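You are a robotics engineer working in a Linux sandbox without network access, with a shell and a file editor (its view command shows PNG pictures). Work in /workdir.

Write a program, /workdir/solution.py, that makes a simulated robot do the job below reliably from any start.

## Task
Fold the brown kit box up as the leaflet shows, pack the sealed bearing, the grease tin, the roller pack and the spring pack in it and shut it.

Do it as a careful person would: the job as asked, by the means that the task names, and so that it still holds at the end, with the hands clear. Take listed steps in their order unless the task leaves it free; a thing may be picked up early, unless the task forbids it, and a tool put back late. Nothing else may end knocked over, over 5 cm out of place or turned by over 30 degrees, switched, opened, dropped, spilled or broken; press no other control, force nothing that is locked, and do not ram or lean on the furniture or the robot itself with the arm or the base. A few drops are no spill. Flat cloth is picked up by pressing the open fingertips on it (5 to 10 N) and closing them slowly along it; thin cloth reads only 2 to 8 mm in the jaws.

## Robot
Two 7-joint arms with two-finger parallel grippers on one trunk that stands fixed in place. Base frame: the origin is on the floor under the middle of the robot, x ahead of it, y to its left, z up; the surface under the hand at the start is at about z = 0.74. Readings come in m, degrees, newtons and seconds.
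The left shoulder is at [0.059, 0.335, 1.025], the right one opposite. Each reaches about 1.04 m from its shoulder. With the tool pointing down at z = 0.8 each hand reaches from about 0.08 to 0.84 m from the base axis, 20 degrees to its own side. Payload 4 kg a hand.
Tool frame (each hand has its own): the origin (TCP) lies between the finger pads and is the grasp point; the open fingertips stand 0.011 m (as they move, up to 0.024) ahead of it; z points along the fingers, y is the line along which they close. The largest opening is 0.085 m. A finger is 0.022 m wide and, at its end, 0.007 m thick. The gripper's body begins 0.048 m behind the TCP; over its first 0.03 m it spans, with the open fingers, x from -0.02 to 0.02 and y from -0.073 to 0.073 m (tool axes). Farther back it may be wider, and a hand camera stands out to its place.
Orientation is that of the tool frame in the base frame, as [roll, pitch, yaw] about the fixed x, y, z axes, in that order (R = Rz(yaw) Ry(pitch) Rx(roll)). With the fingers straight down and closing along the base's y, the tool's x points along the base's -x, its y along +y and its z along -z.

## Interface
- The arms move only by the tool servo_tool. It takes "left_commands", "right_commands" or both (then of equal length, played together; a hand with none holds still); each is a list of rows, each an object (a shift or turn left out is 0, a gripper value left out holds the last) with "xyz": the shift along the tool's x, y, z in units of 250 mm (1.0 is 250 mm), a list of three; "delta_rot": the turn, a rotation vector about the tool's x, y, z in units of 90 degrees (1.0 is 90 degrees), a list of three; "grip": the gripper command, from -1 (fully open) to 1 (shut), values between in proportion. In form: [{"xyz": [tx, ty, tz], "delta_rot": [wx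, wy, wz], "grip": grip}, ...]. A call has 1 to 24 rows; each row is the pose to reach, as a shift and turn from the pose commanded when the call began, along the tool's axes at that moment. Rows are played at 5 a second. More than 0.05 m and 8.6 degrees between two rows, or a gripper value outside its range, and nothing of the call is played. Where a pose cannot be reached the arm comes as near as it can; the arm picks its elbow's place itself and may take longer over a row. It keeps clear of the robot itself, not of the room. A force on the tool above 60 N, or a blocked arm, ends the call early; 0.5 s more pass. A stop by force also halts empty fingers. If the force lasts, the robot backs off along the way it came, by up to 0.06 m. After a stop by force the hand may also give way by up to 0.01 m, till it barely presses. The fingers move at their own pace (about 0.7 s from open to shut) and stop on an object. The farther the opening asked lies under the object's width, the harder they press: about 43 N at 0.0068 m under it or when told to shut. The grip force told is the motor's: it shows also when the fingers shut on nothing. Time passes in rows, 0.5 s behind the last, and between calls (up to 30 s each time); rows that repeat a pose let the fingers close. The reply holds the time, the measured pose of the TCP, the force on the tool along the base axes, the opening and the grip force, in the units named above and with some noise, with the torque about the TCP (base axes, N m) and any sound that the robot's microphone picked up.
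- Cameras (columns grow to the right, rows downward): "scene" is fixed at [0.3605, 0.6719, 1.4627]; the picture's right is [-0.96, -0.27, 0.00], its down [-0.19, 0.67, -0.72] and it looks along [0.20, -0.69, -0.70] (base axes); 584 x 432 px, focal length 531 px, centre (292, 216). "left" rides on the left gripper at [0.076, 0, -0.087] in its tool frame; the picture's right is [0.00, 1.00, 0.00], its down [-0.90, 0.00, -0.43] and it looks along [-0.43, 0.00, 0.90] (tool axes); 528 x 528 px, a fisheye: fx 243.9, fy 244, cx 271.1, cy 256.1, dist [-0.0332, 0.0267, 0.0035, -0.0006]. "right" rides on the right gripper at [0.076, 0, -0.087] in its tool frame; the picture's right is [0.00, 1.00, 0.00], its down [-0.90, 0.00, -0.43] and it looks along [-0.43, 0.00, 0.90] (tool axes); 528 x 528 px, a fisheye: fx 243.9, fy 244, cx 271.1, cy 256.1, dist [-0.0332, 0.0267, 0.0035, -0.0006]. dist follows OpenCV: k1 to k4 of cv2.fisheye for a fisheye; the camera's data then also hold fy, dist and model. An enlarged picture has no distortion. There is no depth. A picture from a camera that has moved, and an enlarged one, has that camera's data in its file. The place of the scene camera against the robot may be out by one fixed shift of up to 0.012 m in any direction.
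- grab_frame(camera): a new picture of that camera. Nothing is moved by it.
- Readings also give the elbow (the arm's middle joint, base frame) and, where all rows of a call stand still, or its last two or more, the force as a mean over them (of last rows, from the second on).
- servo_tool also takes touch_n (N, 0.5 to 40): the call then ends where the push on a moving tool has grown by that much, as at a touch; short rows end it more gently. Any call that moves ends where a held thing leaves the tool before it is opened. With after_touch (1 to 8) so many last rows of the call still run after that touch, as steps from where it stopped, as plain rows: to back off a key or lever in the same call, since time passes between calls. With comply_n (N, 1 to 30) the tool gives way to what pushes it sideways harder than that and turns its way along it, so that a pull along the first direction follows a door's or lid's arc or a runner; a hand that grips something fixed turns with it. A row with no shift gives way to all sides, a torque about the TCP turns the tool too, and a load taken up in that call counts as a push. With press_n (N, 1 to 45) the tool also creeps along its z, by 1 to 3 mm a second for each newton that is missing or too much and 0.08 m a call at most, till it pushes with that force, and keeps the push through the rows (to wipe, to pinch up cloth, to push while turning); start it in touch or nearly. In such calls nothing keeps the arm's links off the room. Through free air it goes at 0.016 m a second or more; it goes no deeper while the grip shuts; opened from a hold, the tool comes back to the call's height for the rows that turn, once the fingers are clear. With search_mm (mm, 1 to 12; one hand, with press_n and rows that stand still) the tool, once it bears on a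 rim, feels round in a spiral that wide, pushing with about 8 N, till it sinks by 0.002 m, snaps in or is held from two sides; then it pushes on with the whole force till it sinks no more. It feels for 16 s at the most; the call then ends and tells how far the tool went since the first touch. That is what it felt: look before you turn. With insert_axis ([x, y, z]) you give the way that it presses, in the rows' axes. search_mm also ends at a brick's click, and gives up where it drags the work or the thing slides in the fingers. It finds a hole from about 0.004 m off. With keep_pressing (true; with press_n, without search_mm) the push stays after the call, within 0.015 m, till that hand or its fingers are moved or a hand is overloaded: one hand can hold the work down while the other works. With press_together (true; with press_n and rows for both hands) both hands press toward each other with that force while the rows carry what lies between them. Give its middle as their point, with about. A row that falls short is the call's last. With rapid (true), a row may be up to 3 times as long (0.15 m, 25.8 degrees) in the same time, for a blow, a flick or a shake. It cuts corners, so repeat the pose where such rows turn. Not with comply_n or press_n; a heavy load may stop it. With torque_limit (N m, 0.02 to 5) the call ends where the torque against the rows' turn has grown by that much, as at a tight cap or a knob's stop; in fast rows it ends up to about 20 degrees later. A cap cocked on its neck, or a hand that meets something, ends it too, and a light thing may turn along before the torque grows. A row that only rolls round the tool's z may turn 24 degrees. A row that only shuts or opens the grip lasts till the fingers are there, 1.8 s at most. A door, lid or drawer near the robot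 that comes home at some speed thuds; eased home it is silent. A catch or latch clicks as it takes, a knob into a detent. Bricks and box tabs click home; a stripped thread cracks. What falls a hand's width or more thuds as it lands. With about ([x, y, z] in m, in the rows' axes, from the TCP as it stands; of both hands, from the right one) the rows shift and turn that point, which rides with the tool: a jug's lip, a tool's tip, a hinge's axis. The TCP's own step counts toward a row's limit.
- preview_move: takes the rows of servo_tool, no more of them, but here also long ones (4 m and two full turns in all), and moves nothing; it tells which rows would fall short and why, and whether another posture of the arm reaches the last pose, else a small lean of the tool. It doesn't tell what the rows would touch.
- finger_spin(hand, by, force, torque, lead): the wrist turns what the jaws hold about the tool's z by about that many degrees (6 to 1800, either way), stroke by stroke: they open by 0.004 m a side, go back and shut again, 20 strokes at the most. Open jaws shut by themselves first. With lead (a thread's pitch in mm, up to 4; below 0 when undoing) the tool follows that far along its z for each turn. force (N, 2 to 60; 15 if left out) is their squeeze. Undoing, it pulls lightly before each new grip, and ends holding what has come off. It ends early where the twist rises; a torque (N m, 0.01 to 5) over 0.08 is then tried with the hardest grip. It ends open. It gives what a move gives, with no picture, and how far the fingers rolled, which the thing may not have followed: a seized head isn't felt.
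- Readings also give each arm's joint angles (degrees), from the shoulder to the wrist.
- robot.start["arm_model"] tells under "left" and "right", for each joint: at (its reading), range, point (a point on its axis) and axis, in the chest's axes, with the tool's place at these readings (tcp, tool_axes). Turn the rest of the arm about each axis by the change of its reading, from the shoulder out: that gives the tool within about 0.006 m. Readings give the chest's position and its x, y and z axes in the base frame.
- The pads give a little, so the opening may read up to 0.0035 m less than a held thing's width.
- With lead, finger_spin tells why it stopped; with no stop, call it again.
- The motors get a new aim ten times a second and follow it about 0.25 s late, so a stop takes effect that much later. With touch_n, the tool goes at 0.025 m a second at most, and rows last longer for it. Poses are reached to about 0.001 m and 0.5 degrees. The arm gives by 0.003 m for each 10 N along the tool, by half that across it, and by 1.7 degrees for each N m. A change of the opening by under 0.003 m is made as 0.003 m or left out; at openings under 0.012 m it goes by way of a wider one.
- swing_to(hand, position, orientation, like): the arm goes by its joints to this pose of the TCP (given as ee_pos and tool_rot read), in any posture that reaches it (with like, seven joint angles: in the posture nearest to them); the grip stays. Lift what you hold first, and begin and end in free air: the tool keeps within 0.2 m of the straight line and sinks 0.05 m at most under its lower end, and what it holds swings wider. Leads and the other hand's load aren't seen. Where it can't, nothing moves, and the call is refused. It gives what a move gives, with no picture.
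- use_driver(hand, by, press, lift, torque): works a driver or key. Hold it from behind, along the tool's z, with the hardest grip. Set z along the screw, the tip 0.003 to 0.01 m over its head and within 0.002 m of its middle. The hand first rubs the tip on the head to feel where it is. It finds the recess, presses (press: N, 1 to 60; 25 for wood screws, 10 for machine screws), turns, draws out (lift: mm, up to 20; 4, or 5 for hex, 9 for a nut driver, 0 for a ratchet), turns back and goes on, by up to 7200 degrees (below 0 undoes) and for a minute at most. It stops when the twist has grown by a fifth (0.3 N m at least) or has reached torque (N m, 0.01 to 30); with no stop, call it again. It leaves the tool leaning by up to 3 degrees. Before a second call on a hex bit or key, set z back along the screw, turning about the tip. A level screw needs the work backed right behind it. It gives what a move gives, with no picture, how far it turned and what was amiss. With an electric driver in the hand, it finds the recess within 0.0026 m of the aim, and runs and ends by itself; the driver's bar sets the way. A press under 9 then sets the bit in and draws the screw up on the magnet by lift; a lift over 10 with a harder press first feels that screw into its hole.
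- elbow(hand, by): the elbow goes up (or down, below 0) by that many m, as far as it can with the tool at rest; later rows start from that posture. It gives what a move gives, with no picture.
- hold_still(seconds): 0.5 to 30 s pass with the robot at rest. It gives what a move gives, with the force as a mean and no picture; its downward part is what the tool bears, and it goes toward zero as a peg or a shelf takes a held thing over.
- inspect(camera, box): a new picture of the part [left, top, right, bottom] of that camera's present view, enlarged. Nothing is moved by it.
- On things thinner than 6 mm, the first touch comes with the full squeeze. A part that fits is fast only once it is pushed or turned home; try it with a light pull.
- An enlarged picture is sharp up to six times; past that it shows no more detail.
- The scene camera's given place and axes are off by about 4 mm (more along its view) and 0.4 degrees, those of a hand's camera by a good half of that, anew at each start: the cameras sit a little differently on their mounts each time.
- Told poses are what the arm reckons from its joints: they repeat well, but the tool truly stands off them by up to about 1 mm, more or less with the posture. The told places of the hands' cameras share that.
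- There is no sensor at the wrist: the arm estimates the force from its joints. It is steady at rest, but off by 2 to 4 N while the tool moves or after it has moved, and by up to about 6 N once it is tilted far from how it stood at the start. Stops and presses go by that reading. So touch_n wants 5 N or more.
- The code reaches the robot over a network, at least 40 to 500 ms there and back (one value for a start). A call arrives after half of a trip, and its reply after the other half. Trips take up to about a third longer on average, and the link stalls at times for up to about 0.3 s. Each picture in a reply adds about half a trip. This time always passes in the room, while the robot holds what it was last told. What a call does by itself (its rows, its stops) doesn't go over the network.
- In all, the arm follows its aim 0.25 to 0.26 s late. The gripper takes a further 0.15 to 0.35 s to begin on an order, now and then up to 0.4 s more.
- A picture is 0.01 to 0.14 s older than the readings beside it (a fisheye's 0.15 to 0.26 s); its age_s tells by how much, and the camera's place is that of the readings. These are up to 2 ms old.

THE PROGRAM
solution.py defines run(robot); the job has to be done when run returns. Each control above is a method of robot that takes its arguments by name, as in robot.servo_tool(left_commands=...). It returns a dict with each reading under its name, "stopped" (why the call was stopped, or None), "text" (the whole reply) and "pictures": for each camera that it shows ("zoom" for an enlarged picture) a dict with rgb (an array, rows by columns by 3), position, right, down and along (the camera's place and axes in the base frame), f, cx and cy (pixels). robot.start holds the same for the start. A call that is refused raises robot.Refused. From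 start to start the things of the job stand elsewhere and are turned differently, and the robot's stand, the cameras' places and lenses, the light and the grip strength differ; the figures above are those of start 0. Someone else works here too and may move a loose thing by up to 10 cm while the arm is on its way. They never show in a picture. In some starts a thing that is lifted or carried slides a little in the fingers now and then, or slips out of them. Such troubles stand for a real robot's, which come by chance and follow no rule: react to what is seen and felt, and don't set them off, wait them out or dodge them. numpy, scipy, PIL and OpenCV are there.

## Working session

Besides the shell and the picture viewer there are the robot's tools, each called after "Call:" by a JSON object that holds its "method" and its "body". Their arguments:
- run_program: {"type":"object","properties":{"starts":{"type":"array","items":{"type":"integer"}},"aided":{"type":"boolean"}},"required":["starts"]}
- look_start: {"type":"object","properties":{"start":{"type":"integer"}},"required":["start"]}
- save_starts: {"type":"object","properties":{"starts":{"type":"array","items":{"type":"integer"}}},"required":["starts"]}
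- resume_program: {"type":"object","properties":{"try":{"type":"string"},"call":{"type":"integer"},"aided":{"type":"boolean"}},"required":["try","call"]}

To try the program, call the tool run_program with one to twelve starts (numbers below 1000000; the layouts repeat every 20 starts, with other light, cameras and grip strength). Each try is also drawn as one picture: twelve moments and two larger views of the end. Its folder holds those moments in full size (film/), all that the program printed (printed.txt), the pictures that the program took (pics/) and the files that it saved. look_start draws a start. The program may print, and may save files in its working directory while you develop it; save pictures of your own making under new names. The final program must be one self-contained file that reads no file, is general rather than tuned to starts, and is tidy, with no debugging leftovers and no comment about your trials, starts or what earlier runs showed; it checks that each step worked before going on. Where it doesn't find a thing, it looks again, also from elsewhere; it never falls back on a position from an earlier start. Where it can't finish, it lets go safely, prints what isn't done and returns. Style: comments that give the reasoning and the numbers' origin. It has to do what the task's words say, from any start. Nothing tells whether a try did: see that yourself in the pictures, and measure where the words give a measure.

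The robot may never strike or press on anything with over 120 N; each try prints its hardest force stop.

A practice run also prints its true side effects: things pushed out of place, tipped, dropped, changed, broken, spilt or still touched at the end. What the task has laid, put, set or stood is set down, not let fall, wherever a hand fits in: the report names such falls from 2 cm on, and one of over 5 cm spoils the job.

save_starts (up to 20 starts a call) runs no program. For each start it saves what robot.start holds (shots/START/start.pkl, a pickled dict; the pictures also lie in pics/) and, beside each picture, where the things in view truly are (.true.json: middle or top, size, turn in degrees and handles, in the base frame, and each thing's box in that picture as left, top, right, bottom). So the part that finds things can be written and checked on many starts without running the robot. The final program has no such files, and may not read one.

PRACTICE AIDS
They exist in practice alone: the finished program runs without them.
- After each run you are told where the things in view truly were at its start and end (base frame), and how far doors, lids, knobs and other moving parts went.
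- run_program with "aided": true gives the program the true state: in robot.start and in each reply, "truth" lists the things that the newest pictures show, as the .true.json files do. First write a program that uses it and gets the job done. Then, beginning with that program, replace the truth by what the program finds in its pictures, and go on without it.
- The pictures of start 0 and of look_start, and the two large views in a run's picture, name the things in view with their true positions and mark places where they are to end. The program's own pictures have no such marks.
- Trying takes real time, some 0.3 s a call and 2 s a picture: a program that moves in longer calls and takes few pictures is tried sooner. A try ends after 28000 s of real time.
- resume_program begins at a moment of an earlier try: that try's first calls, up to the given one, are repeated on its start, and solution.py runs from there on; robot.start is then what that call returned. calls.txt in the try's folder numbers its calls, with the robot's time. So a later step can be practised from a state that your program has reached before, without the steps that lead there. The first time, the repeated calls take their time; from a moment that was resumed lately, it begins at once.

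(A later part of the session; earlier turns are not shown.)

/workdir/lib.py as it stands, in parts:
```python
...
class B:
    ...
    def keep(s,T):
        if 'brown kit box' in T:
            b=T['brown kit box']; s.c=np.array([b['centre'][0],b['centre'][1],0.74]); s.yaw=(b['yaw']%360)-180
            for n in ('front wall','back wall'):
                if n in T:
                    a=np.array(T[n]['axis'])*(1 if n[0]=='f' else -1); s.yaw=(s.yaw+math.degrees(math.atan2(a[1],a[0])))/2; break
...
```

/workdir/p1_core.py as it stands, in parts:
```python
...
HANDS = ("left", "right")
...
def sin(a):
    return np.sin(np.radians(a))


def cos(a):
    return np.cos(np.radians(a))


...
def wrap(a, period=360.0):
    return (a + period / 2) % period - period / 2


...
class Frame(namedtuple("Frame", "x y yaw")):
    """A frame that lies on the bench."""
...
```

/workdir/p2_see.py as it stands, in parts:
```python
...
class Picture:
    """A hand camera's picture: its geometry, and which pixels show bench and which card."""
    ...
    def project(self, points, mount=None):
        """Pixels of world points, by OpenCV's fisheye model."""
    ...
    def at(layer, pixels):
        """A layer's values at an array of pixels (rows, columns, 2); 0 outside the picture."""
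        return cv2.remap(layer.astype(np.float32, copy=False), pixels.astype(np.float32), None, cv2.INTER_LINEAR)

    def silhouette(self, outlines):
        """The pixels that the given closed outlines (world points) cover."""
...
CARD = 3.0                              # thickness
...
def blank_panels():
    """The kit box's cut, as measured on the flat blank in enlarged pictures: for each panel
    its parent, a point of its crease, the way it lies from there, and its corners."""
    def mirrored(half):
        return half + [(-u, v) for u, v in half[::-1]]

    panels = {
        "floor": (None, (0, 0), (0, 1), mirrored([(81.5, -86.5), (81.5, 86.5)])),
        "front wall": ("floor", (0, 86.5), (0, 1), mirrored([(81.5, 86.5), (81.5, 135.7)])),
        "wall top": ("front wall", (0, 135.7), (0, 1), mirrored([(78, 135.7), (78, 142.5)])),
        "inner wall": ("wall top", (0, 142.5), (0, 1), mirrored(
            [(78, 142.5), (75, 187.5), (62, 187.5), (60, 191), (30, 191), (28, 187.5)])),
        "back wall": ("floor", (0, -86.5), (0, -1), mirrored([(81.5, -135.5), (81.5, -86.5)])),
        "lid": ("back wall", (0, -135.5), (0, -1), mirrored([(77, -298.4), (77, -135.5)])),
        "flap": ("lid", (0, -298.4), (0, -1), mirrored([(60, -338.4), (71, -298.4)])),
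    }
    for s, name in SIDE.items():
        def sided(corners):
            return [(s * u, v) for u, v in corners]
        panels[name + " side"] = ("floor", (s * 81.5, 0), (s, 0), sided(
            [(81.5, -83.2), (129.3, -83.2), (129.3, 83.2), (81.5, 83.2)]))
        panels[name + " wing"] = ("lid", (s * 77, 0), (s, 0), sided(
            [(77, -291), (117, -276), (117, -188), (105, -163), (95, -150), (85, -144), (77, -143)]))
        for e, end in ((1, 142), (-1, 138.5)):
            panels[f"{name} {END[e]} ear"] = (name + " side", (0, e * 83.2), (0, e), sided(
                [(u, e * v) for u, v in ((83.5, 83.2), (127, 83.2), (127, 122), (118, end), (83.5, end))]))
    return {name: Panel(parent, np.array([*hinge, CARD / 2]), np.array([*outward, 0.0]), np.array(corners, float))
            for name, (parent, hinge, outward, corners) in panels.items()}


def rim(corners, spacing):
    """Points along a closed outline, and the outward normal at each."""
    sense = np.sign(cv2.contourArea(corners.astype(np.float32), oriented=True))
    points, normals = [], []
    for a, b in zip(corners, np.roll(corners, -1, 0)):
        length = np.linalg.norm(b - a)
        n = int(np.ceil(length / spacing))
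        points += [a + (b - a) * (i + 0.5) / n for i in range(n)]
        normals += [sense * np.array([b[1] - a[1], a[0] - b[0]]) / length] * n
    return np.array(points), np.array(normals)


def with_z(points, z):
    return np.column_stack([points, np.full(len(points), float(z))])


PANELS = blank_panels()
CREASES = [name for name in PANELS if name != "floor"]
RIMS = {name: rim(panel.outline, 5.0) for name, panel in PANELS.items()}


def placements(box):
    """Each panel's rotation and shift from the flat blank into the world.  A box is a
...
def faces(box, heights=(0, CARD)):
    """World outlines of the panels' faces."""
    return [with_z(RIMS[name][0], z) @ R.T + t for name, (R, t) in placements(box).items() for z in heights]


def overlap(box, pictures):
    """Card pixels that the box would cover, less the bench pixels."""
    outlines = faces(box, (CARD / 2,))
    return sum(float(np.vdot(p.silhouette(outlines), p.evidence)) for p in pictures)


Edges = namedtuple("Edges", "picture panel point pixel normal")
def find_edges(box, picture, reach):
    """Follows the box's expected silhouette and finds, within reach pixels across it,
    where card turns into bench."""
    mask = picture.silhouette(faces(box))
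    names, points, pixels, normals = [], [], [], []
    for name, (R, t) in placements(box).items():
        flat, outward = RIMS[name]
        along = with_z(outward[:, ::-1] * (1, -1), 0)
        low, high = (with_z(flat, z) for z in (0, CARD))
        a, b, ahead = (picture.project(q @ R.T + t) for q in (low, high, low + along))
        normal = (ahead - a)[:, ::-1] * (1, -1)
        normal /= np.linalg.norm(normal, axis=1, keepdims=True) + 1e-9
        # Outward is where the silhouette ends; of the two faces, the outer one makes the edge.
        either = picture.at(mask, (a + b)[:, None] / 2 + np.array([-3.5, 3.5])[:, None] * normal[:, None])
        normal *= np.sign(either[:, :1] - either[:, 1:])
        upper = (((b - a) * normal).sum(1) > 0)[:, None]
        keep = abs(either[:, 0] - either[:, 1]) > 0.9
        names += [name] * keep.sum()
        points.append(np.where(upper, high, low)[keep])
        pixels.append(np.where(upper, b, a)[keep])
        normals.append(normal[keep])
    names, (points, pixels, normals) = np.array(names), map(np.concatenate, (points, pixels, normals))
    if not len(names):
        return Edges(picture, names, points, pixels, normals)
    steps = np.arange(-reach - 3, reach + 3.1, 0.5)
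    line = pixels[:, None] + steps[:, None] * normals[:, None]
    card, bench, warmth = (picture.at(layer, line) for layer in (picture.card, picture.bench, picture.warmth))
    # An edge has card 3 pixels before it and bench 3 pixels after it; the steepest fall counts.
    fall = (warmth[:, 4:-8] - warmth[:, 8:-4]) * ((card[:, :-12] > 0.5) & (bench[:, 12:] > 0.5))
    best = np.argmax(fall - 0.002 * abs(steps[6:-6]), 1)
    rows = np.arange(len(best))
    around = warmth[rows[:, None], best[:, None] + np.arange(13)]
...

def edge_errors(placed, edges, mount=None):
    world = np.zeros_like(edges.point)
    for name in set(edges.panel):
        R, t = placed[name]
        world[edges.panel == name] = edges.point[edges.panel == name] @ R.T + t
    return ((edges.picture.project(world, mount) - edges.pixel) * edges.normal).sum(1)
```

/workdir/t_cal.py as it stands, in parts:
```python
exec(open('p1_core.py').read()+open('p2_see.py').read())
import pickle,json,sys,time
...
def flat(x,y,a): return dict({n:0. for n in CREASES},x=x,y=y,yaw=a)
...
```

```bash
cd /workdir && python3 - <<'EOF'
s=open('p2_see.py').read()
s=s.replace("[(77, -291), (117, -276), (117, -188), (105, -163), (95, -150), (85, -144), (77, -143)]","[(77, -290.5), (117, -275.3), (117, -188), (104, -163.5), (94, -151), (85, -144.5), (77, -143)]")
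s=s.replace("((83.5, 83.2), (127, 83.2), (127, 122), (118, end), (83.5, end))","((83.5, 83.2), (127.7, 83.2), (127.3, 122), (117.5, end), (83.5, end))")
s=s.replace("[(78, 142.5), (75, 187.5), (62, 187.5), (60, 191), (30, 191), (28, 187.5)]","[(77.5, 142.5), (75, 188), (62, 188), (60, 191), (30, 191), (28, 188)]")
s=s.replace('''    return [with_z(RIMS[name][0], z) @ R.T + t for name, (R, t) in placements(box).items() for z in heights]
''','''    return [with_z(BORDERS[name], z) @ R.T + t for name, (R, t) in placements(box).items() for z in heights]
''')
s=s.replace('''def rim(corners, spacing):
    """Points along a closed outline, and the outward normal at each."""
    sense = np.sign(cv2.contourArea(corners.astype(np.float32), oriented=True))
    points, normals = [], []
    for a, b in zip(corners, np.roll(corners, -1, 0)):
        length = np.linalg.norm(b - a)
        n = int(np.ceil(length / spacing))
        points += [a + (b - a) * (i + 0.5) / n for i in range(n)]
        normals += [sense * np.array([b[1] - a[1], a[0] - b[0]]) / length] * n
    return np.array(points), np.array(normals)
''','''def rim(corners, spacing, start=0.0):
    """Points along a closed outline, and the outline's direction at each."""
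    corners = np.asarray(corners, float)
    points, directions = [], []
    for a, b in zip(corners, np.roll(corners, -1, 0)):
        length = np.linalg.norm(b - a)
        n = int(np.ceil(length / spacing))
        points += [a + (b - a) * (i + start) / n for i in range(n)]
        directions += [(b - a) / length] * n
    return np.array(points), np.array(directions)
''')
s=s.replace('''RIMS = {name: rim(panel.outline, 5.0) for name, panel in PANELS.items()}
''','''POSE = ["x", "y", "yaw"]
BORDERS = {name: rim(panel.outline, 20.0)[0] for name, panel in PANELS.items()}    # the fisheye bends lines
RIMS = {name: rim(panel.outline, 5.0, 0.5) for name, panel in PANELS.items()}
''')
s=s.replace('''        flat, outward = RIMS[name]
        along = with_z(outward[:, ::-1] * (1, -1), 0)
        low, high = (with_z(flat, z) for z in (0, CARD))
''','''        flat, direction = RIMS[name]
        low, high, along = with_z(flat, 0), with_z(flat, CARD), with_z(direction, 0)
''')
s=s.replace('''def edge_errors(placed, edges, mount=None):
    world = np.zeros_like(edges.point)
    for name in set(edges.panel):
        R, t = placed[name]
        world[edges.panel == name] = edges.point[edges.panel == name] @ R.T + t
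    return ((edges.picture.project(world, mount) - edges.pixel) * edges.normal).sum(1)
''','''def edge_errors(placed, edges, mount=None):
    """How many pixels the model's edges lie outside those found."""
    R, t = (np.array(part)[edges.panel] for part in zip(*placed.values()))
    world = np.einsum("nij,nj->ni", R, edges.point) + t
    return ((edges.picture.project(world, mount) - edges.pixel) * edges.normal).sum(1)


def climb(score, guess, steps, rounds):
    """Pattern search over the keys of steps, which are halved from round to round."""
    best = score(guess)
    for scale in 0.5 ** np.arange(rounds):
        better = True
        while better:
            better = False
            for key, step in steps.items():
                for way in (1, -1):
                    trial = dict(guess, **{key: guess[key] + way * step * scale})
                    value = score(trial)
                    if value > best + 1:
                        guess, best, better = trial, value, True
                        break
    return guess


def refine(box, pictures, creases=(), mounts=()):
    """Fits the box's pose, the given creases and camera mounts to the edges in the pictures.
    Returns the box and how many edge points bear it out."""
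    keys = POSE + list(creases)
    n = len(keys) + 1
    # What is known beforehand: a crease to 5 degrees, a mount to 2.5 mm and 0.25 degrees.
    spread = np.array([20, 20, 10] + [5] * len(creases) + [0.5] + ([2.5] * 3 + [0.25] * 3) * len(mounts))
    before = np.array([box[k] for k in keys] + [0.5] + [0] * 6 * len(mounts))
    z = np.concatenate([before[:n], *mounts])
    for reach in (7, 3, 2):
        found = [find_edges(box, p, reach) for p in pictures]

        def errors(z):
            placed = placements(dict(box, **dict(zip(keys, z))))
            trial = {id(mount): z[n + 6 * i:n + 6 * i + 6] for i, mount in enumerate(mounts)}
            # z[n - 1]: blur makes the bright card look about half a pixel wider all round.
            return np.concatenate([edge_errors(placed, e, trial.get(id(e.picture.mount))) + z[n - 1]
                                   for e in found] + [(z - before) / spread])

        fit = least_squares(errors, z, loss="cauchy", f_scale=reach / 4, x_scale=spread, max_nfev=15)
        z = fit.x
        box = dict(box, **dict(zip(keys, z)))
        for i, mount in enumerate(mounts):
            mount[:] = z[n + 6 * i:n + 6 * i + 6]
    return box, int((abs(fit.fun[:-len(z)]) < 1).sum())


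def misfit(box, pictures):
    """The share of the box's silhouette in which the pictures show bare bench instead."""
    masks = [p.silhouette(faces(box)) > 0 for p in pictures]
    bare = sum(p.bench[m].sum() for p, m in zip(pictures, masks))
    return bare / max(1, bare + sum(p.card[m].sum() for p, m in zip(pictures, masks)))


def track(box, pictures, moved=()):
    """Finds the box again, from where it was; the creases in moved may be at any angle."""
    def score(trial):
        return overlap(trial, pictures)

    for stride in (8, 40):              # the second, wide search is for a box that was pushed away
        for name in moved:
            # The weak pull toward the expected angle decides where the pictures cannot.
            box = max((dict(box, **{name: a}) for a in range(0, 111, 6)),
                      key=lambda trial: score(trial) - abs(trial[name] - box[name]))
        box = climb(score, box, dict(x=stride, y=stride, yaw=stride / 4, **dict.fromkeys(moved, 12)),
                    2 if stride == 8 else 4)
        box, support = refine(box, pictures, [name for name in CREASES if name in moved or 5 < box[name] < 85])
        if support > 100 and misfit(box, pictures) < 0.03:
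            return box
    return None
''')
s=s.replace('''    for name, (R, t) in placements(box).items():
        flat, direction''','''    for index, (name, (R, t)) in enumerate(placements(box).items()):
        flat, direction''').replace("names += [name] * keep.sum()","panels += [index] * keep.sum()").replace("names, points, pixels, normals = [], [], [], []","panels, points, pixels, normals = [], [], [], []").replace("names, (points, pixels, normals) = np.array(names),","panels, (points, pixels, normals) = np.array(panels, int),").replace("len(names)","len(panels)").replace("Edges(picture, names","Edges(picture, panels")
open('p2_see.py','w').write(s)
EOF
cat > p3_bench.py <<'EOF'


# ------------------------------------------------------------------ the bench and the parts

CELL = 4.0                              # of the top view, which covers all that the arms reach
CORNER = np.array([100.0, -700.0])
GRID = np.dstack([*(np.mgrid[:225, :350] * CELL + CORNER[:, None, None]), np.zeros((225, 350))])
FINGERS_ROW = 285                       # below this row a hand's picture shows its own fingers


def disc(diameter):
    n = int(diameter / CELL) // 2 * 2 + 1
    return cv2.getStructuringElement(cv2.MORPH_ELLIPSE, (n, n))


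def opened(mask, diameter):
    """What is left of a top view without its parts narrower than diameter."""
    return cv2.morphologyEx(mask.astype(np.uint8), cv2.MORPH_OPEN, disc(diameter)) > 0


def distance_from(mask):
    """Each cell's distance from a region of the top view, negative inside it."""
    def to_zero(m):
        return cv2.distanceTransform(m.astype(np.uint8), cv2.DIST_L2, 5)
    return np.clip((to_zero(~mask) - to_zero(mask)) * CELL, -500, 500)


def look_up(top_view, points):
    cell = np.rint((points[..., :2] - CORNER) / CELL).astype(int)
    return top_view[cell[..., 0].clip(0, GRID.shape[0] - 1), cell[..., 1].clip(0, GRID.shape[1] - 1)]


def top_view(pictures, layer):
    """The cells for which layer(picture) holds in any of the pictures."""
    return np.any([p.at(layer(p), p.project(GRID)) > 0.5 for p in pictures], 0)


def blobs(mask):
    count, labels = cv2.connectedComponents(mask.astype(np.uint8))
    return [GRID[labels == i][:, :2] for i in range(1, count)]


def find_blank(pictures):
    """The flat blank: the largest patch of card, lid toward either end of its long axis."""
    patches = blobs(opened(top_view(pictures, lambda p: p.card), 40))
    near_bench = distance_from(opened(top_view(pictures, lambda p: p.bench), 30)) < 60
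    if not patches:
        return None
    patch = max(patches, key=lambda cells: look_up(near_bench, cells).sum())
    axis = np.linalg.eigh(np.cov(patch.T))[1][:, 1]
    guesses = []
    for v in (axis, -axis):
        x, y = patch.mean(0) + 60 * v   # the floor's middle lies 60 mm before the blank's
        guess = dict(dict.fromkeys(CREASES, 0.0), x=x, y=y, yaw=np.degrees(np.arctan2(-v[0], v[1])))
        guesses.append(climb(lambda b: overlap(b, pictures), guess, dict(x=16, y=16, yaw=4), 3))
    return max(guesses, key=lambda b: overlap(b, pictures))


# The bearing (52 x 18) and the tin (49 x 20) are handled alike, and so are the two packs.
Kind = namedtuple("Kind", "name outline height width radius")
ROUND = Kind("round part", 25.3 * np.column_stack([cos(np.arange(0, 360, 20)), sin(np.arange(0, 360, 20))]), 19, 50, 26)
PACK = Kind("pack", np.array([(28, 18), (-28, 18), (-28, -18), (28, -18)], float), 22, 36, 33)
Part = namedtuple("Part", "kind x y yaw")


def part_points(part, z):
    return Frame(*part[1:]).world(with_z(part.kind.outline, z))


def foreign(picture, box):
    """The pixels that show neither the bench nor the box: 1, bench or box: -1, unknown: 0."""
    known = picture.bench | (picture.card & (cv2.dilate(picture.silhouette(faces(box)), np.ones((5, 5))) > 0))
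    layer = np.where(known, -1.0, 1.0).astype(np.float32)
    layer[FINGERS_ROW:] = 0
    return layer


def fit_part(spot, pictures, layers, floor=0.0):
    """The part whose silhouette suits what lies near spot best, or None if none does."""
    def counts(kind, trial, margin=1.0):
        """Sum of the layers within the silhouette, and its area."""
        part = Part(kind._replace(outline=kind.outline * margin), trial["x"], trial["y"], trial["yaw"])
        corners = np.vstack([part_points(part, floor), part_points(part, floor + kind.height * margin)])
        total = np.zeros(2)
        for picture, layer in zip(pictures, layers):
            hull = cv2.convexHull(np.rint(picture.project(corners) * 8).astype(np.int32))
            left, top = np.maximum(hull.min((0, 1)) // 8, 0)
            right, bottom = np.maximum(hull.max((0, 1)) // 8 + 2, 0)
            window = layer[top:bottom, left:right]
            if window.size:
                mask = cv2.fillConvexPoly(np.zeros(window.shape, np.uint8), hull - (8 * left, 8 * top), 1, shift=3)
                total += window[mask > 0].sum(), abs(window[mask > 0]).sum()
        return total

    fits = []
    for kind, yaws in ((ROUND, [0]), (PACK, range(0, 180, 30))):
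        for yaw in yaws:
            steps = dict(x=4, y=4, yaw=12) if kind is PACK else dict(x=4, y=4)
            trial = climb(lambda t: counts(kind, t)[0], dict(x=spot[0], y=spot[1], yaw=yaw), steps, 4)
            inside, area = counts(kind, trial)
            fits.append((inside, area, kind, trial))
    inside, area, kind, trial = max(fits, key=lambda fit: fit[0])
    around, wider = counts(kind, trial, 1.4) - (inside, area)
    # A part fills its silhouette, and most of the ground round it is bare.
    if area > 150 and inside > 0.7 * area and around < -0.2 * wider:
        return Part(kind, trial["x"], trial["y"], trial["yaw"])
    return None


class Bench:
    """A top view of the bench: where it ends and what else stands on it."""

    def __init__(self, pictures, box):
        bare = opened(top_view(pictures, lambda p: p.bench), 8)
        cells = np.argwhere(opened(bare, 30))[:, ::-1].astype(np.int32)
        self.top = cv2.fillConvexPoly(np.zeros(bare.shape, np.uint8), cv2.convexHull(cells), 1) > 0
        self.inside = -distance_from(self.top)
        self.taken = self.top & ~bare & ~top_view(
            pictures, lambda p: p.card & (cv2.dilate(p.silhouette(faces(box)), np.ones((5, 5))) > 0))
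        self.parts = self.find_parts(pictures, box)
        others = self.taken & (self.inside > 8) & ~self.under_box(box, 10)
        for part in self.parts:
            others &= np.linalg.norm(GRID[..., :2] - part[1:3], axis=2) > part.kind.radius + 14
        self.others = opened(others | opened(self.taken, 70), 0)
        self.clear = distance_from(self.others)
        # Whatever is broad may be tall, like the leaflet; leads and the like lie flat.
        self.clear_of_tall = distance_from(opened(self.taken, 70))

    @staticmethod
    def under_box(box, margin):
        mask = np.zeros(GRID.shape[:2], np.uint8)
        for outline in faces(box, (0,)):
            cv2.fillPoly(mask, [np.rint((outline[:, 1::-1] - CORNER[::-1]) / CELL).astype(np.int32)], 1)
        return distance_from(mask > 0) < margin

    def find_parts(self, pictures, box):
        """The parts that lie on the bench.  They hide it from every side, and unlike leads
        they are broader than 26 mm."""
        layers = [foreign(p, box) for p in pictures]
        by_picture = dict(zip(map(id, pictures), layers))
        hidden = (top_view(pictures, lambda p: by_picture[id(p)] > 0)
                  & ~top_view(pictures, lambda p: p.bench | (by_picture[id(p)] < 0)))
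        parts = []
        for cells in blobs(opened(hidden & (self.inside > -10), 22)):
            if 700 < len(cells) * CELL ** 2 < 6000:
                parts.append(fit_part(cells.mean(0), pictures, layers))
        return [part for part in parts if part]
EOF
cat > t_map.py <<'EOF'
exec(open('p1_core.py').read()+open('p2_see.py').read()+open('p3_bench.py').read())
import pickle,json,sys,time,glob
TP=json.load(open('true_poses.json')); ims=[]
for i in list(map(int,sys.argv[1:])):
    if glob.glob(f'views/{i}.pkl'): A=[d for d in pickle.load(open(f'views/{i}.pkl','rb')) if d['cam']!='scene']; D=[d for d in A if d['tag'] in('start','survey')]
    else: S=pickle.load(open(f'shots/{i}/start.pkl','rb')); A=D=[dict(cam=h,pic=S['pictures'][h]) for h in HANDS]
    M={h:np.zeros(6) for h in HANDS}; P=[Picture(d['pic'],M[d['cam']]) for d in D]; t0=time.time()
    box=find_blank(P); t1=time.time(); box,n=refine(box,[Picture(d['pic'],M[d['cam']]) for d in A],mounts=list(M.values())); t2=time.time(); B=Bench(P,box)
    T={}
    for f in glob.glob(f'shots/{i}/pics/*.true.json'):
        for t in json.load(open(f))['things']: T[t['name']]=t
    o=''
    for p in B.parts:
        nm=min((k for k in T if k.split()[0] in('sealed','grease','roller','spring')),key=lambda k:np.hypot(T[k]['centre'][0]*1000-p.x,T[k]['centre'][1]*1000-p.y)); t=T[nm]
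        o+=f" {nm[:3]}:{p.kind.name[0]} {np.hypot(t['centre'][0]*1000-p.x,t['centre'][1]*1000-p.y):.0f}"+(f"/{wrap(p.yaw-t['yaw'],180):.0f}" if p.kind is PACK else '')
    print(i,np.round([box['x']-TP[i][0]*1000,box['y']-TP[i][1]*1000,box['yaw']-TP[i][2]],1),n,f'{misfit(box,P):.3f} t {t1-t0:.1f} {t2-t1:.1f} {time.time()-t2:.1f}',o)
    im=np.zeros(GRID.shape,np.uint8); im[B.top]=(90,140,90); im[B.under_box(box,0)]=(90,140,200); im[B.others]=(255,255,255); im[B.clear_of_tall<0]=(0,0,255)
    for p in B.parts: cv2.fillPoly(im,[np.int32((part_points(p,0)[:,1::-1]-CORNER[::-1])/CELL)],(255,100,0))
    ims.append(im[::-1,::-1])
while len(ims)%4: ims.append(ims[0]*0)
cv2.imwrite('pics/a.png',np.vstack([np.hstack(ims[k:k+4]) for k in range(0,len(ims),4)]))
EOF
python3 t_map.py 1 3 4 8 13 14 18 19
```

```text
1 [-0.4  0.6 -0. ] 2304 0.000 t 0.7 1.3 2.9  rol:p 2/1 gre:r 0 spr:p 4/2
3 [-0.3 -1.2  0.2] 2088 0.000 t 0.4 1.3 2.4  gre:r 1 rol:p 3/-0 spr:p 2/-1
4 [-0.5  0.5  0.1] 2320 0.000 t 0.5 1.2 2.1  rol:p 1/0 spr:p 3/1
8 [-0.5  0.7 -0.1] 2151 0.000 t 0.4 1.1 1.5  rol:p 3/-2 spr:p 4/2 gre:r 2
13 [ 0.2  1.  -0.1] 1496 0.001 t 0.4 1.5 1.0  spr:p 4/-2 gre:r 3 rol:p 2/0
14 [ 0.4  0.  -0.1] 2322 0.000 t 0.3 1.3 2.0  spr:p 2/-4 rol:p 1/0 gre:r 2
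18 [-0.3  0.6 -0.2] 1771 0.000 t 0.6 1.1 1.7  rol:p 4/2 gre:r 2 spr:p 3/1
19 [1.3 0.3 0.2] 2442 0.000 t 0.5 1.1 1.1  spr:p 2/2 gre:r 1 rol:p 2/1
```

View /workdir/pics/a.png

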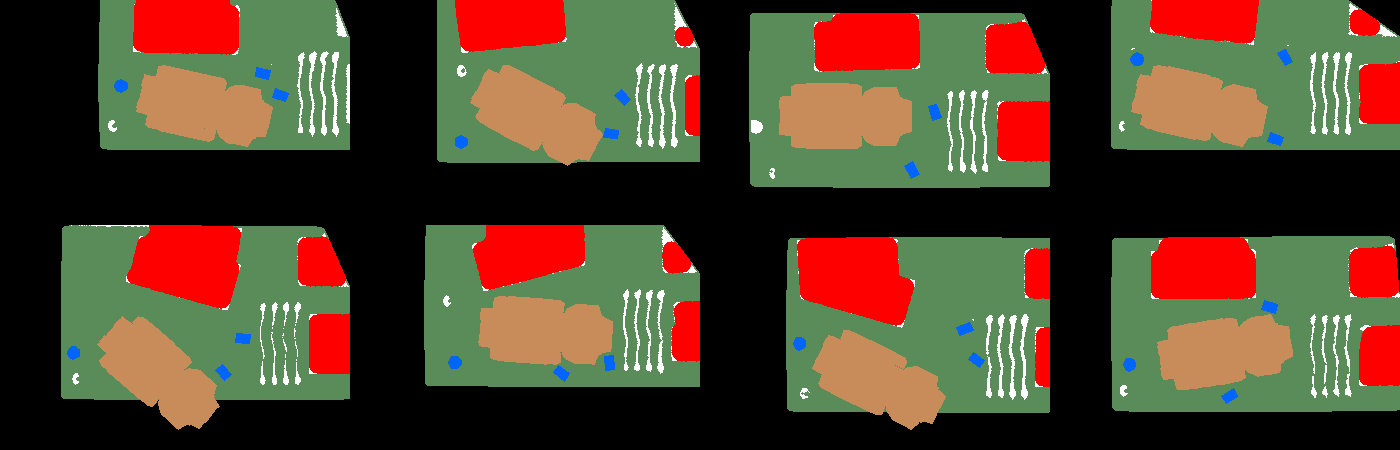

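```bash
cd /workdir && ls && wc -l *.py && cat p1_core.py
```

```text
__pycache__
close_e1.py
col.py
dry.py
e1.py
hm.py
lay.py
lib.py
lid.py
mk.sh
mont.py
old
p1_core.py
p2_see.py
p3_bench.py
pics
rc.py
rect.py
runs
shots
solution.py
start0
t_cal.py
t_map.py
t_survey.py
tab.py
tab2.py
top.py
topv.py
tray.py
true_poses.json
views
   24 close_e1.py
   11 col.py
   78 dry.py
   24 e1.py
   13 hm.py
   26 lay.py
  140 lib.py
   78 lid.py
   17 mont.py
  171 p1_core.py
  255 p2_see.py
  147 p3_bench.py
   13 rc.py
   12 rect.py
  191 solution.py
   35 t_cal.py
   21 t_map.py
   20 t_survey.py
   18 tab.py
   27 tab2.py
    8 top.py
   12 topv.py
   81 tray.py
 1422 total
"""Fold the kit box as its leaflet shows, pack the four parts and shut it.

Lengths are in mm and angles in degrees.  "World" is the base frame with z counted
from the bench top.  The box frame stands on the bench under the middle of the box's
floor: v runs from the lid to the front wall, u across the box, away from the robot.
"""
from collections import namedtuple

import cv2
import numpy as np
from scipy.optimize import least_squares
from scipy.spatial.transform import Rotation

BENCH = np.array([0.0, 0.0, 740.0])     # the bench top in the base frame
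HANDS = ("left", "right")
OPEN, SHUT = 85.0, 0.0                  # openings of the jaws


class Trouble(Exception):
    """A step cannot be finished; the text says what is left undone."""


def sin(a):
    return np.sin(np.radians(a))


def cos(a):
    return np.cos(np.radians(a))


def turn(axis, a):
    """Rotation matrix of a degrees about a unit axis."""
    x, y, z = axis
    k = np.array([[0, -z, y], [z, 0, -x], [-y, x, 0]], float)
    return np.eye(3) + sin(a) * k + (1 - cos(a)) * k @ k


X, Y, Z = np.eye(3)


def wrap(a, period=360.0):
    return (a + period / 2) % period - period / 2


# ------------------------------------------------------------------ moving the hands

Pose = namedtuple("Pose", "p R w")      # TCP, tool axes, opening


def down(azimuth=0.0, lean_u=0.0, lean_v=0.0):
    """Tool axes with the fingers down, the camera toward azimuth (0: +u, 90: +v) and
    the wrist leaning toward +u and +v.  The jaws close across the azimuth."""
    return turn(Y, lean_u) @ turn(X, -lean_v) @ turn(Z, azimuth) @ np.diag([1.0, -1.0, -1.0])


def tip_ahead(w):
    """How far the fingertips stand ahead of the TCP at opening w: they ride on 57 mm
    links, from 11 mm when open to 24 mm when shut."""
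    def link(opening):
        return np.sqrt(57.15 ** 2 - (opening / 2 - 5.3) ** 2)
    return 11 + 0.95 * (link(w) - link(OPEN))


class Frame(namedtuple("Frame", "x y yaw")):
    """A frame that lies on the bench."""

    @property
    def R(self):
        return turn(Z, self.yaw)

    def world(self, points):
        return np.asarray(points, float) @ self.R.T + (self.x, self.y, 0)

    def local(self, points):
        return (np.asarray(points, float) - (self.x, self.y, 0)) @ self.R

    def tip(self, point, axes, w=SHUT, finger=0):
        """The pose that puts a fingertip at point: the end of the pad on the tool's +y or
        -y side (finger 1 or -1), or the middle between the two (0)."""
        R = self.R @ axes
        return Pose(self.world(point) - R @ (0, finger * w / 2, tip_ahead(w)), R, w)


WORLD = Frame(0.0, 0.0, 0.0)


class Arms:
    """Plays paths of absolute poses.  The robot's rows count from the pose last
    commanded, so that pose is kept here; what the reading lacks of it tells the load."""

    def __init__(self, robot):
        self.robot = robot
        self.reply = robot.start
        self.aim = {hand: self.measured(hand) for hand in HANDS}
        self.heard = ""

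    def measured(self, hand):
        r = self.reply
        return Pose(np.array(r[hand + "_ee_pos"]) * 1000 - BENCH,
                    Rotation.from_euler("xyz", r[hand + "_tool_rot"], degrees=True).as_matrix(),
                    min(r[hand + "_opening"] * 1000, OPEN))

    def force(self, hand):
        return np.array(self.reply[hand + "_contact_force"])

    def lag(self, hand):
        """How far something keeps the tool from its aim (about 2 N for each mm)."""
        return self.measured(hand).p - self.aim[hand].p

    def opened(self, hand, w):
        return self.aim[hand]._replace(w=w)

    def shifted(self, hand, by):
        return self.aim[hand]._replace(p=self.aim[hand].p + by)

    def raised(self, hand, z):
        """The present aim, with the TCP at height z if it is lower than that."""
        return self.shifted(hand, Z * max(0.0, z - self.aim[hand].p[2]))

    def swing(self, hand, pose, like):
        self.reply = self.robot.swing_to(
            hand=hand, position=((pose.p + BENCH) / 1000).tolist(), like=like,
            orientation=Rotation.from_matrix(pose.R).as_euler("xyz", degrees=True).tolist())
        self.aim[hand] = pose._replace(w=self.aim[hand].w)

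    def rows_between(self, paths, step, step_turn):
        """Cuts the paths into rows of at most step mm and step_turn degrees; the hands
        reach their n-th waypoints together."""
        rows = {hand: [self.aim[hand]] for hand in paths}
        for i in range(max(map(len, paths.values()))):
            legs = {}
            for hand, path in paths.items():
                a, b = rows[hand][-1], path[min(i, len(path) - 1)]
                legs[hand] = a, b, Rotation.from_matrix(a.R.T @ b.R).as_rotvec(degrees=True)
            n = max(max(np.linalg.norm(b.p - a.p) / step, np.linalg.norm(r) / step_turn, 1)
                    for a, b, r in legs.values())
            n = int(np.ceil(n - 1e-6))
            for hand, (a, b, r) in legs.items():
                rows[hand] += [Pose(a.p + (b.p - a.p) * f,
                                    a.R @ Rotation.from_rotvec(r * f, degrees=True).as_matrix(),
                                    a.w + (b.w - a.w) * f) for f in np.arange(1, n + 1) / n]
        return {hand: poses[1:] for hand, poses in rows.items()}

    def row(self, hand, pose):
        aim = self.aim[hand]
        row = {"xyz": (aim.R.T @ (pose.p - aim.p) / 250).tolist(),
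               "delta_rot": (Rotation.from_matrix(aim.R.T @ pose.R).as_rotvec(degrees=True) / 90).tolist()}
        if abs(pose.w - aim.w) > 1e-6 or "grip" in self.previous.get(hand, ()):
            row["grip"] = float(np.clip(1 - 2 * pose.w / OPEN, -1, 1))
        self.previous[hand] = row
        return row

    def move(self, step=35.0, step_turn=7.0, settle=0, carrying=False, **paths):
        """Moves the hands through their waypoints, e.g. move(left=[a, b], right=[c]), and
        stands for settle more rows.  False if, while carrying, the load has left the jaws."""
        rows = {hand: poses + poses[-1:] * settle
                for hand, poses in self.rows_between(paths, step, step_turn).items()}
        while any(rows.values()):
            # 22 rows of 7 degrees keep a call's turn under the half turn that a row can name.
            part = {hand: poses[:22] for hand, poses in rows.items()}
            self.previous = {}
            self.reply = self.robot.servo_tool(
                **{hand + "_commands": [self.row(hand, pose) for pose in poses] for hand, poses in part.items()})
            self.heard += "".join(line for line in self.reply["text"].split("\n") if line.startswith("heard"))
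            if self.reply["stopped"]:
                for hand in part:
                    self.aim[hand] = self.measured(hand)._replace(w=part[hand][-1].w)
                raise Trouble("a move was stopped: " + self.reply["stopped"])
            for hand in part:
                self.aim[hand], rows[hand] = part[hand][-1], rows[hand][22:]
        return True
```

```bash
cd /workdir && cat p2_see.py
```

```text
# ------------------------------------------------------------------ pictures

class Picture:
    """A hand camera's picture: its geometry, and which pixels show bench and which card."""

    def __init__(self, data, mount):
        self.data = data
        self.mount = mount              # the camera's error on its mount: shift, turn
        rgb = cv2.GaussianBlur(data["rgb"].astype(np.float32), (0, 0), 0.7) + 4
        # Ratios of the colours do not change with shade.  A warm or cool cast shifts red
        # and blue against each other, so their sum still picks out the green bench, and
        # the bench's own tint then serves as the white balance.
        red, blue = np.log(rgb[..., 0] / rgb[..., 1]), np.log(rgb[..., 2] / rgb[..., 1])
        green = (abs(red + blue + 0.23) < 0.1) & (abs(red - blue) < 0.35) & (rgb[..., 1] > 50)
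        if green.sum() < 500:
            raise Trouble("the bench is not in sight")
        self.red, self.blue = red - np.median(red[green]), blue - np.median(blue[green])
        self.light = rgb[..., 1] / np.median(rgb[..., 1][green])
        # Against the bench, grey lies at (0.15, 0.08) and the card at (0.28, -0.16) or beyond.
        self.bench = (self.red < 0.075) & (abs(self.blue) < 0.13) & (self.red > -0.12) & (self.light > 0.3)
        self.card = ((self.red > 0.16) & (self.red < 0.6) & (self.light > 0.25)
                     & (self.blue < 0.12 - 0.75 * self.red) & (self.blue > -0.2 - self.red))
        self.evidence = self.card.astype(np.float32) - self.bench
        self.warmth = self.red - 0.5 * self.blue

    def place(self, mount=None):
        """The camera's position and its axes (rows: right, down, along)."""
        mount = self.mount if mount is None else mount
        axes = np.array([self.data[k] for k in ("right", "down", "along")])
        return (np.array(self.data["position"]) * 1000 - BENCH + mount[:3] @ axes,
                Rotation.from_rotvec(mount[3:], degrees=True).as_matrix() @ axes)

    def project(self, points, mount=None):
        """Pixels of world points, by OpenCV's fisheye model."""
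        position, axes = self.place(mount)
        c, d = (points - position) @ axes.T, self.data
        r = np.hypot(c[..., 0], c[..., 1]) + 1e-9
        t = np.minimum(np.arctan2(r, c[..., 2]), 1.6)
        k = t * (1 + sum(a * t ** (2 * i + 2) for i, a in enumerate(d["dist"]))) / r
        return np.stack([d["cx"] + d["f"] * k * c[..., 0], d["cy"] + d["fy"] * k * c[..., 1]], -1)

    @staticmethod
    def at(layer, pixels):
        """A layer's values at an array of pixels (rows, columns, 2); 0 outside the picture."""
        return cv2.remap(layer.astype(np.float32, copy=False), pixels.astype(np.float32), None, cv2.INTER_LINEAR)

    def silhouette(self, outlines):
        """The pixels that the given closed outlines (world points) cover."""
        mask = np.zeros(self.card.shape, np.uint8)
        pixels = np.rint(self.project(np.concatenate(outlines)) * 8).astype(np.int32)
        for polygon in np.split(pixels, np.cumsum([len(o) for o in outlines])[:-1]):
            cv2.fillPoly(mask, [polygon], 1, shift=3)
        return mask


# ------------------------------------------------------------------ the box

CARD = 3.0                              # thickness
SIDE = {1: "far", -1: "near"}
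END = {1: "front", -1: "back"}
Panel = namedtuple("Panel", "parent hinge outward outline")


def blank_panels():
    """The kit box's cut, as measured on the flat blank in enlarged pictures: for each panel
    its parent, a point of its crease, the way it lies from there, and its corners."""
    def mirrored(half):
        return half + [(-u, v) for u, v in half[::-1]]

    panels = {
        "floor": (None, (0, 0), (0, 1), mirrored([(81.5, -86.5), (81.5, 86.5)])),
        "front wall": ("floor", (0, 86.5), (0, 1), mirrored([(81.5, 86.5), (81.5, 135.7)])),
        "wall top": ("front wall", (0, 135.7), (0, 1), mirrored([(78, 135.7), (78, 142.5)])),
        "inner wall": ("wall top", (0, 142.5), (0, 1), mirrored(
            [(77.5, 142.5), (75, 188), (62, 188), (60, 191), (30, 191), (28, 188)])),
        "back wall": ("floor", (0, -86.5), (0, -1), mirrored([(81.5, -135.5), (81.5, -86.5)])),
        "lid": ("back wall", (0, -135.5), (0, -1), mirrored([(77, -298.4), (77, -135.5)])),
        "flap": ("lid", (0, -298.4), (0, -1), mirrored([(60, -338.4), (71, -298.4)])),
    }
    for s, name in SIDE.items():
        def sided(corners):
            return [(s * u, v) for u, v in corners]
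        panels[name + " side"] = ("floor", (s * 81.5, 0), (s, 0), sided(
            [(81.5, -83.2), (129.3, -83.2), (129.3, 83.2), (81.5, 83.2)]))
        panels[name + " wing"] = ("lid", (s * 77, 0), (s, 0), sided(
            [(77, -290.5), (117, -275.3), (117, -188), (104, -163.5), (94, -151), (85, -144.5), (77, -143)]))
        for e, end in ((1, 142), (-1, 138.5)):
            panels[f"{name} {END[e]} ear"] = (name + " side", (0, e * 83.2), (0, e), sided(
                [(u, e * v) for u, v in ((83.5, 83.2), (127.7, 83.2), (127.3, 122), (117.5, end), (83.5, end))]))
    return {name: Panel(parent, np.array([*hinge, CARD / 2]), np.array([*outward, 0.0]), np.array(corners, float))
            for name, (parent, hinge, outward, corners) in panels.items()}


def rim(corners, spacing, start=0.0):
    """Points along a closed outline, and the outline's direction at each."""
    corners = np.asarray(corners, float)
    points, directions = [], []
    for a, b in zip(corners, np.roll(corners, -1, 0)):
        length = np.linalg.norm(b - a)
        n = int(np.ceil(length / spacing))
        points += [a + (b - a) * (i + start) / n for i in range(n)]
        directions += [(b - a) / length] * n
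    return np.array(points), np.array(directions)


def with_z(points, z):
    return np.column_stack([points, np.full(len(points), float(z))])


PANELS = blank_panels()
CREASES = [name for name in PANELS if name != "floor"]
POSE = ["x", "y", "yaw"]
BORDERS = {name: rim(panel.outline, 20.0)[0] for name, panel in PANELS.items()}    # the fisheye bends lines
RIMS = {name: rim(panel.outline, 5.0, 0.5) for name, panel in PANELS.items()}


def placements(box):
    """Each panel's rotation and shift from the flat blank into the world.  A box is a
    dict of its x, y and yaw and the angle of every crease."""
    placed = {"floor": (turn(Z, box["yaw"]), np.array([box["x"], box["y"], 0.0]))}
    for name in CREASES:
        panel = PANELS[name]
        R, t = placed[panel.parent]
        fold = turn((panel.outward[1], -panel.outward[0], 0), box[name])
        placed[name] = R @ fold, R @ (panel.hinge - fold @ panel.hinge) + t
    return placed


def faces(box, heights=(0, CARD)):
    """World outlines of the panels' faces."""
    return [with_z(BORDERS[name], z) @ R.T + t for name, (R, t) in placements(box).items() for z in heights]


def overlap(box, pictures):
    """Card pixels that the box would cover, less the bench pixels."""
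    outlines = faces(box, (CARD / 2,))
    return sum(float(np.vdot(p.silhouette(outlines), p.evidence)) for p in pictures)


Edges = namedtuple("Edges", "picture panel point pixel normal")


def find_edges(box, picture, reach):
    """Follows the box's expected silhouette and finds, within reach pixels across it,
    where card turns into bench."""
    mask = picture.silhouette(faces(box))
    panels, points, pixels, normals = [], [], [], []
    for index, (name, (R, t)) in enumerate(placements(box).items()):
        flat, direction = RIMS[name]
        low, high, along = with_z(flat, 0), with_z(flat, CARD), with_z(direction, 0)
        a, b, ahead = (picture.project(q @ R.T + t) for q in (low, high, low + along))
        normal = (ahead - a)[:, ::-1] * (1, -1)
        normal /= np.linalg.norm(normal, axis=1, keepdims=True) + 1e-9
        # Outward is where the silhouette ends; of the two faces, the outer one makes the edge.
        either = picture.at(mask, (a + b)[:, None] / 2 + np.array([-3.5, 3.5])[:, None] * normal[:, None])
        normal *= np.sign(either[:, :1] - either[:, 1:])
        upper = (((b - a) * normal).sum(1) > 0)[:, None]
        keep = abs(either[:, 0] - either[:, 1]) > 0.9
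        panels += [index] * keep.sum()
        points.append(np.where(upper, high, low)[keep])
        pixels.append(np.where(upper, b, a)[keep])
        normals.append(normal[keep])
    panels, (points, pixels, normals) = np.array(panels, int), map(np.concatenate, (points, pixels, normals))
    if not len(panels):
        return Edges(picture, panels, points, pixels, normals)
    steps = np.arange(-reach - 3, reach + 3.1, 0.5)
    line = pixels[:, None] + steps[:, None] * normals[:, None]
    card, bench, warmth = (picture.at(layer, line) for layer in (picture.card, picture.bench, picture.warmth))
    # An edge has card 3 pixels before it and bench 3 pixels after it; the steepest fall counts.
    fall = (warmth[:, 4:-8] - warmth[:, 8:-4]) * ((card[:, :-12] > 0.5) & (bench[:, 12:] > 0.5))
    best = np.argmax(fall - 0.002 * abs(steps[6:-6]), 1)
    rows = np.arange(len(best))
    around = warmth[rows[:, None], best[:, None] + np.arange(13)]
    share = (around - around[:, -1:]) / np.maximum(around[:, :1] - around[:, -1:], 0.05)
    offset = steps[best] + 0.5 * (np.clip(share, 0, 1).sum(1) - 0.5)
    ok = fall[rows, best] > 0.1
    return Edges(picture, panels[ok], points[ok], (pixels + offset[:, None] * normals)[ok], normals[ok])


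def edge_errors(placed, edges, mount=None):
    """How many pixels the model's edges lie outside those found."""
    R, t = (np.array(part)[edges.panel] for part in zip(*placed.values()))
    world = np.einsum("nij,nj->ni", R, edges.point) + t
    return ((edges.picture.project(world, mount) - edges.pixel) * edges.normal).sum(1)


def climb(score, guess, steps, rounds):
    """Pattern search over the keys of steps, which are halved from round to round."""
    best = score(guess)
    for scale in 0.5 ** np.arange(rounds):
        better = True
        while better:
            better = False
            for key, step in steps.items():
                for way in (1, -1):
                    trial = dict(guess, **{key: guess[key] + way * step * scale})
                    value = score(trial)
                    if value > best + 1:
                        guess, best, better = trial, value, True
                        break
    return guess


def refine(box, pictures, creases=(), mounts=()):
    """Fits the box's pose, the given creases and camera mounts to the edges in the pictures.
    Returns the box and how many edge points bear it out."""
    keys = POSE + list(creases)
    n = len(keys) + 1
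    # What is known beforehand: a crease to 5 degrees, a mount to 2.5 mm and 0.25 degrees.
    spread = np.array([20, 20, 10] + [5] * len(creases) + [0.5] + ([2.5] * 3 + [0.25] * 3) * len(mounts))
    before = np.array([box[k] for k in keys] + [0.5] + [0] * 6 * len(mounts))
    z = np.concatenate([before[:n], *mounts])
    for reach in (7, 3, 2):
        found = [find_edges(box, p, reach) for p in pictures]

        def errors(z):
            placed = placements(dict(box, **dict(zip(keys, z))))
            trial = {id(mount): z[n + 6 * i:n + 6 * i + 6] for i, mount in enumerate(mounts)}
            # z[n - 1]: blur makes the bright card look about half a pixel wider all round.
            return np.concatenate([edge_errors(placed, e, trial.get(id(e.picture.mount))) + z[n - 1]
                                   for e in found] + [(z - before) / spread])

        fit = least_squares(errors, z, loss="cauchy", f_scale=reach / 4, x_scale=spread, max_nfev=15)
        z = fit.x
        box = dict(box, **dict(zip(keys, z)))
        for i, mount in enumerate(mounts):
            mount[:] = z[n + 6 * i:n + 6 * i + 6]
    return box, int((abs(fit.fun[:-len(z)]) < 1).sum())


def misfit(box, pictures):
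    """The share of the box's silhouette in which the pictures show bare bench instead."""
    masks = [p.silhouette(faces(box)) > 0 for p in pictures]
    bare = sum(p.bench[m].sum() for p, m in zip(pictures, masks))
    return bare / max(1, bare + sum(p.card[m].sum() for p, m in zip(pictures, masks)))


def track(box, pictures, moved=()):
    """Finds the box again, from where it was; the creases in moved may be at any angle."""
    def score(trial):
        return overlap(trial, pictures)

    for stride in (8, 40):              # the second, wide search is for a box that was pushed away
        for name in moved:
            # The weak pull toward the expected angle decides where the pictures cannot.
            box = max((dict(box, **{name: a}) for a in range(0, 111, 6)),
                      key=lambda trial: score(trial) - abs(trial[name] - box[name]))
        box = climb(score, box, dict(x=stride, y=stride, yaw=stride / 4, **dict.fromkeys(moved, 12)),
                    2 if stride == 8 else 4)
        box, support = refine(box, pictures, [name for name in CREASES if name in moved or 5 < box[name] < 85])
        if support > 100 and misfit(box, pictures) < 0.03:
            return box
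    return None
```

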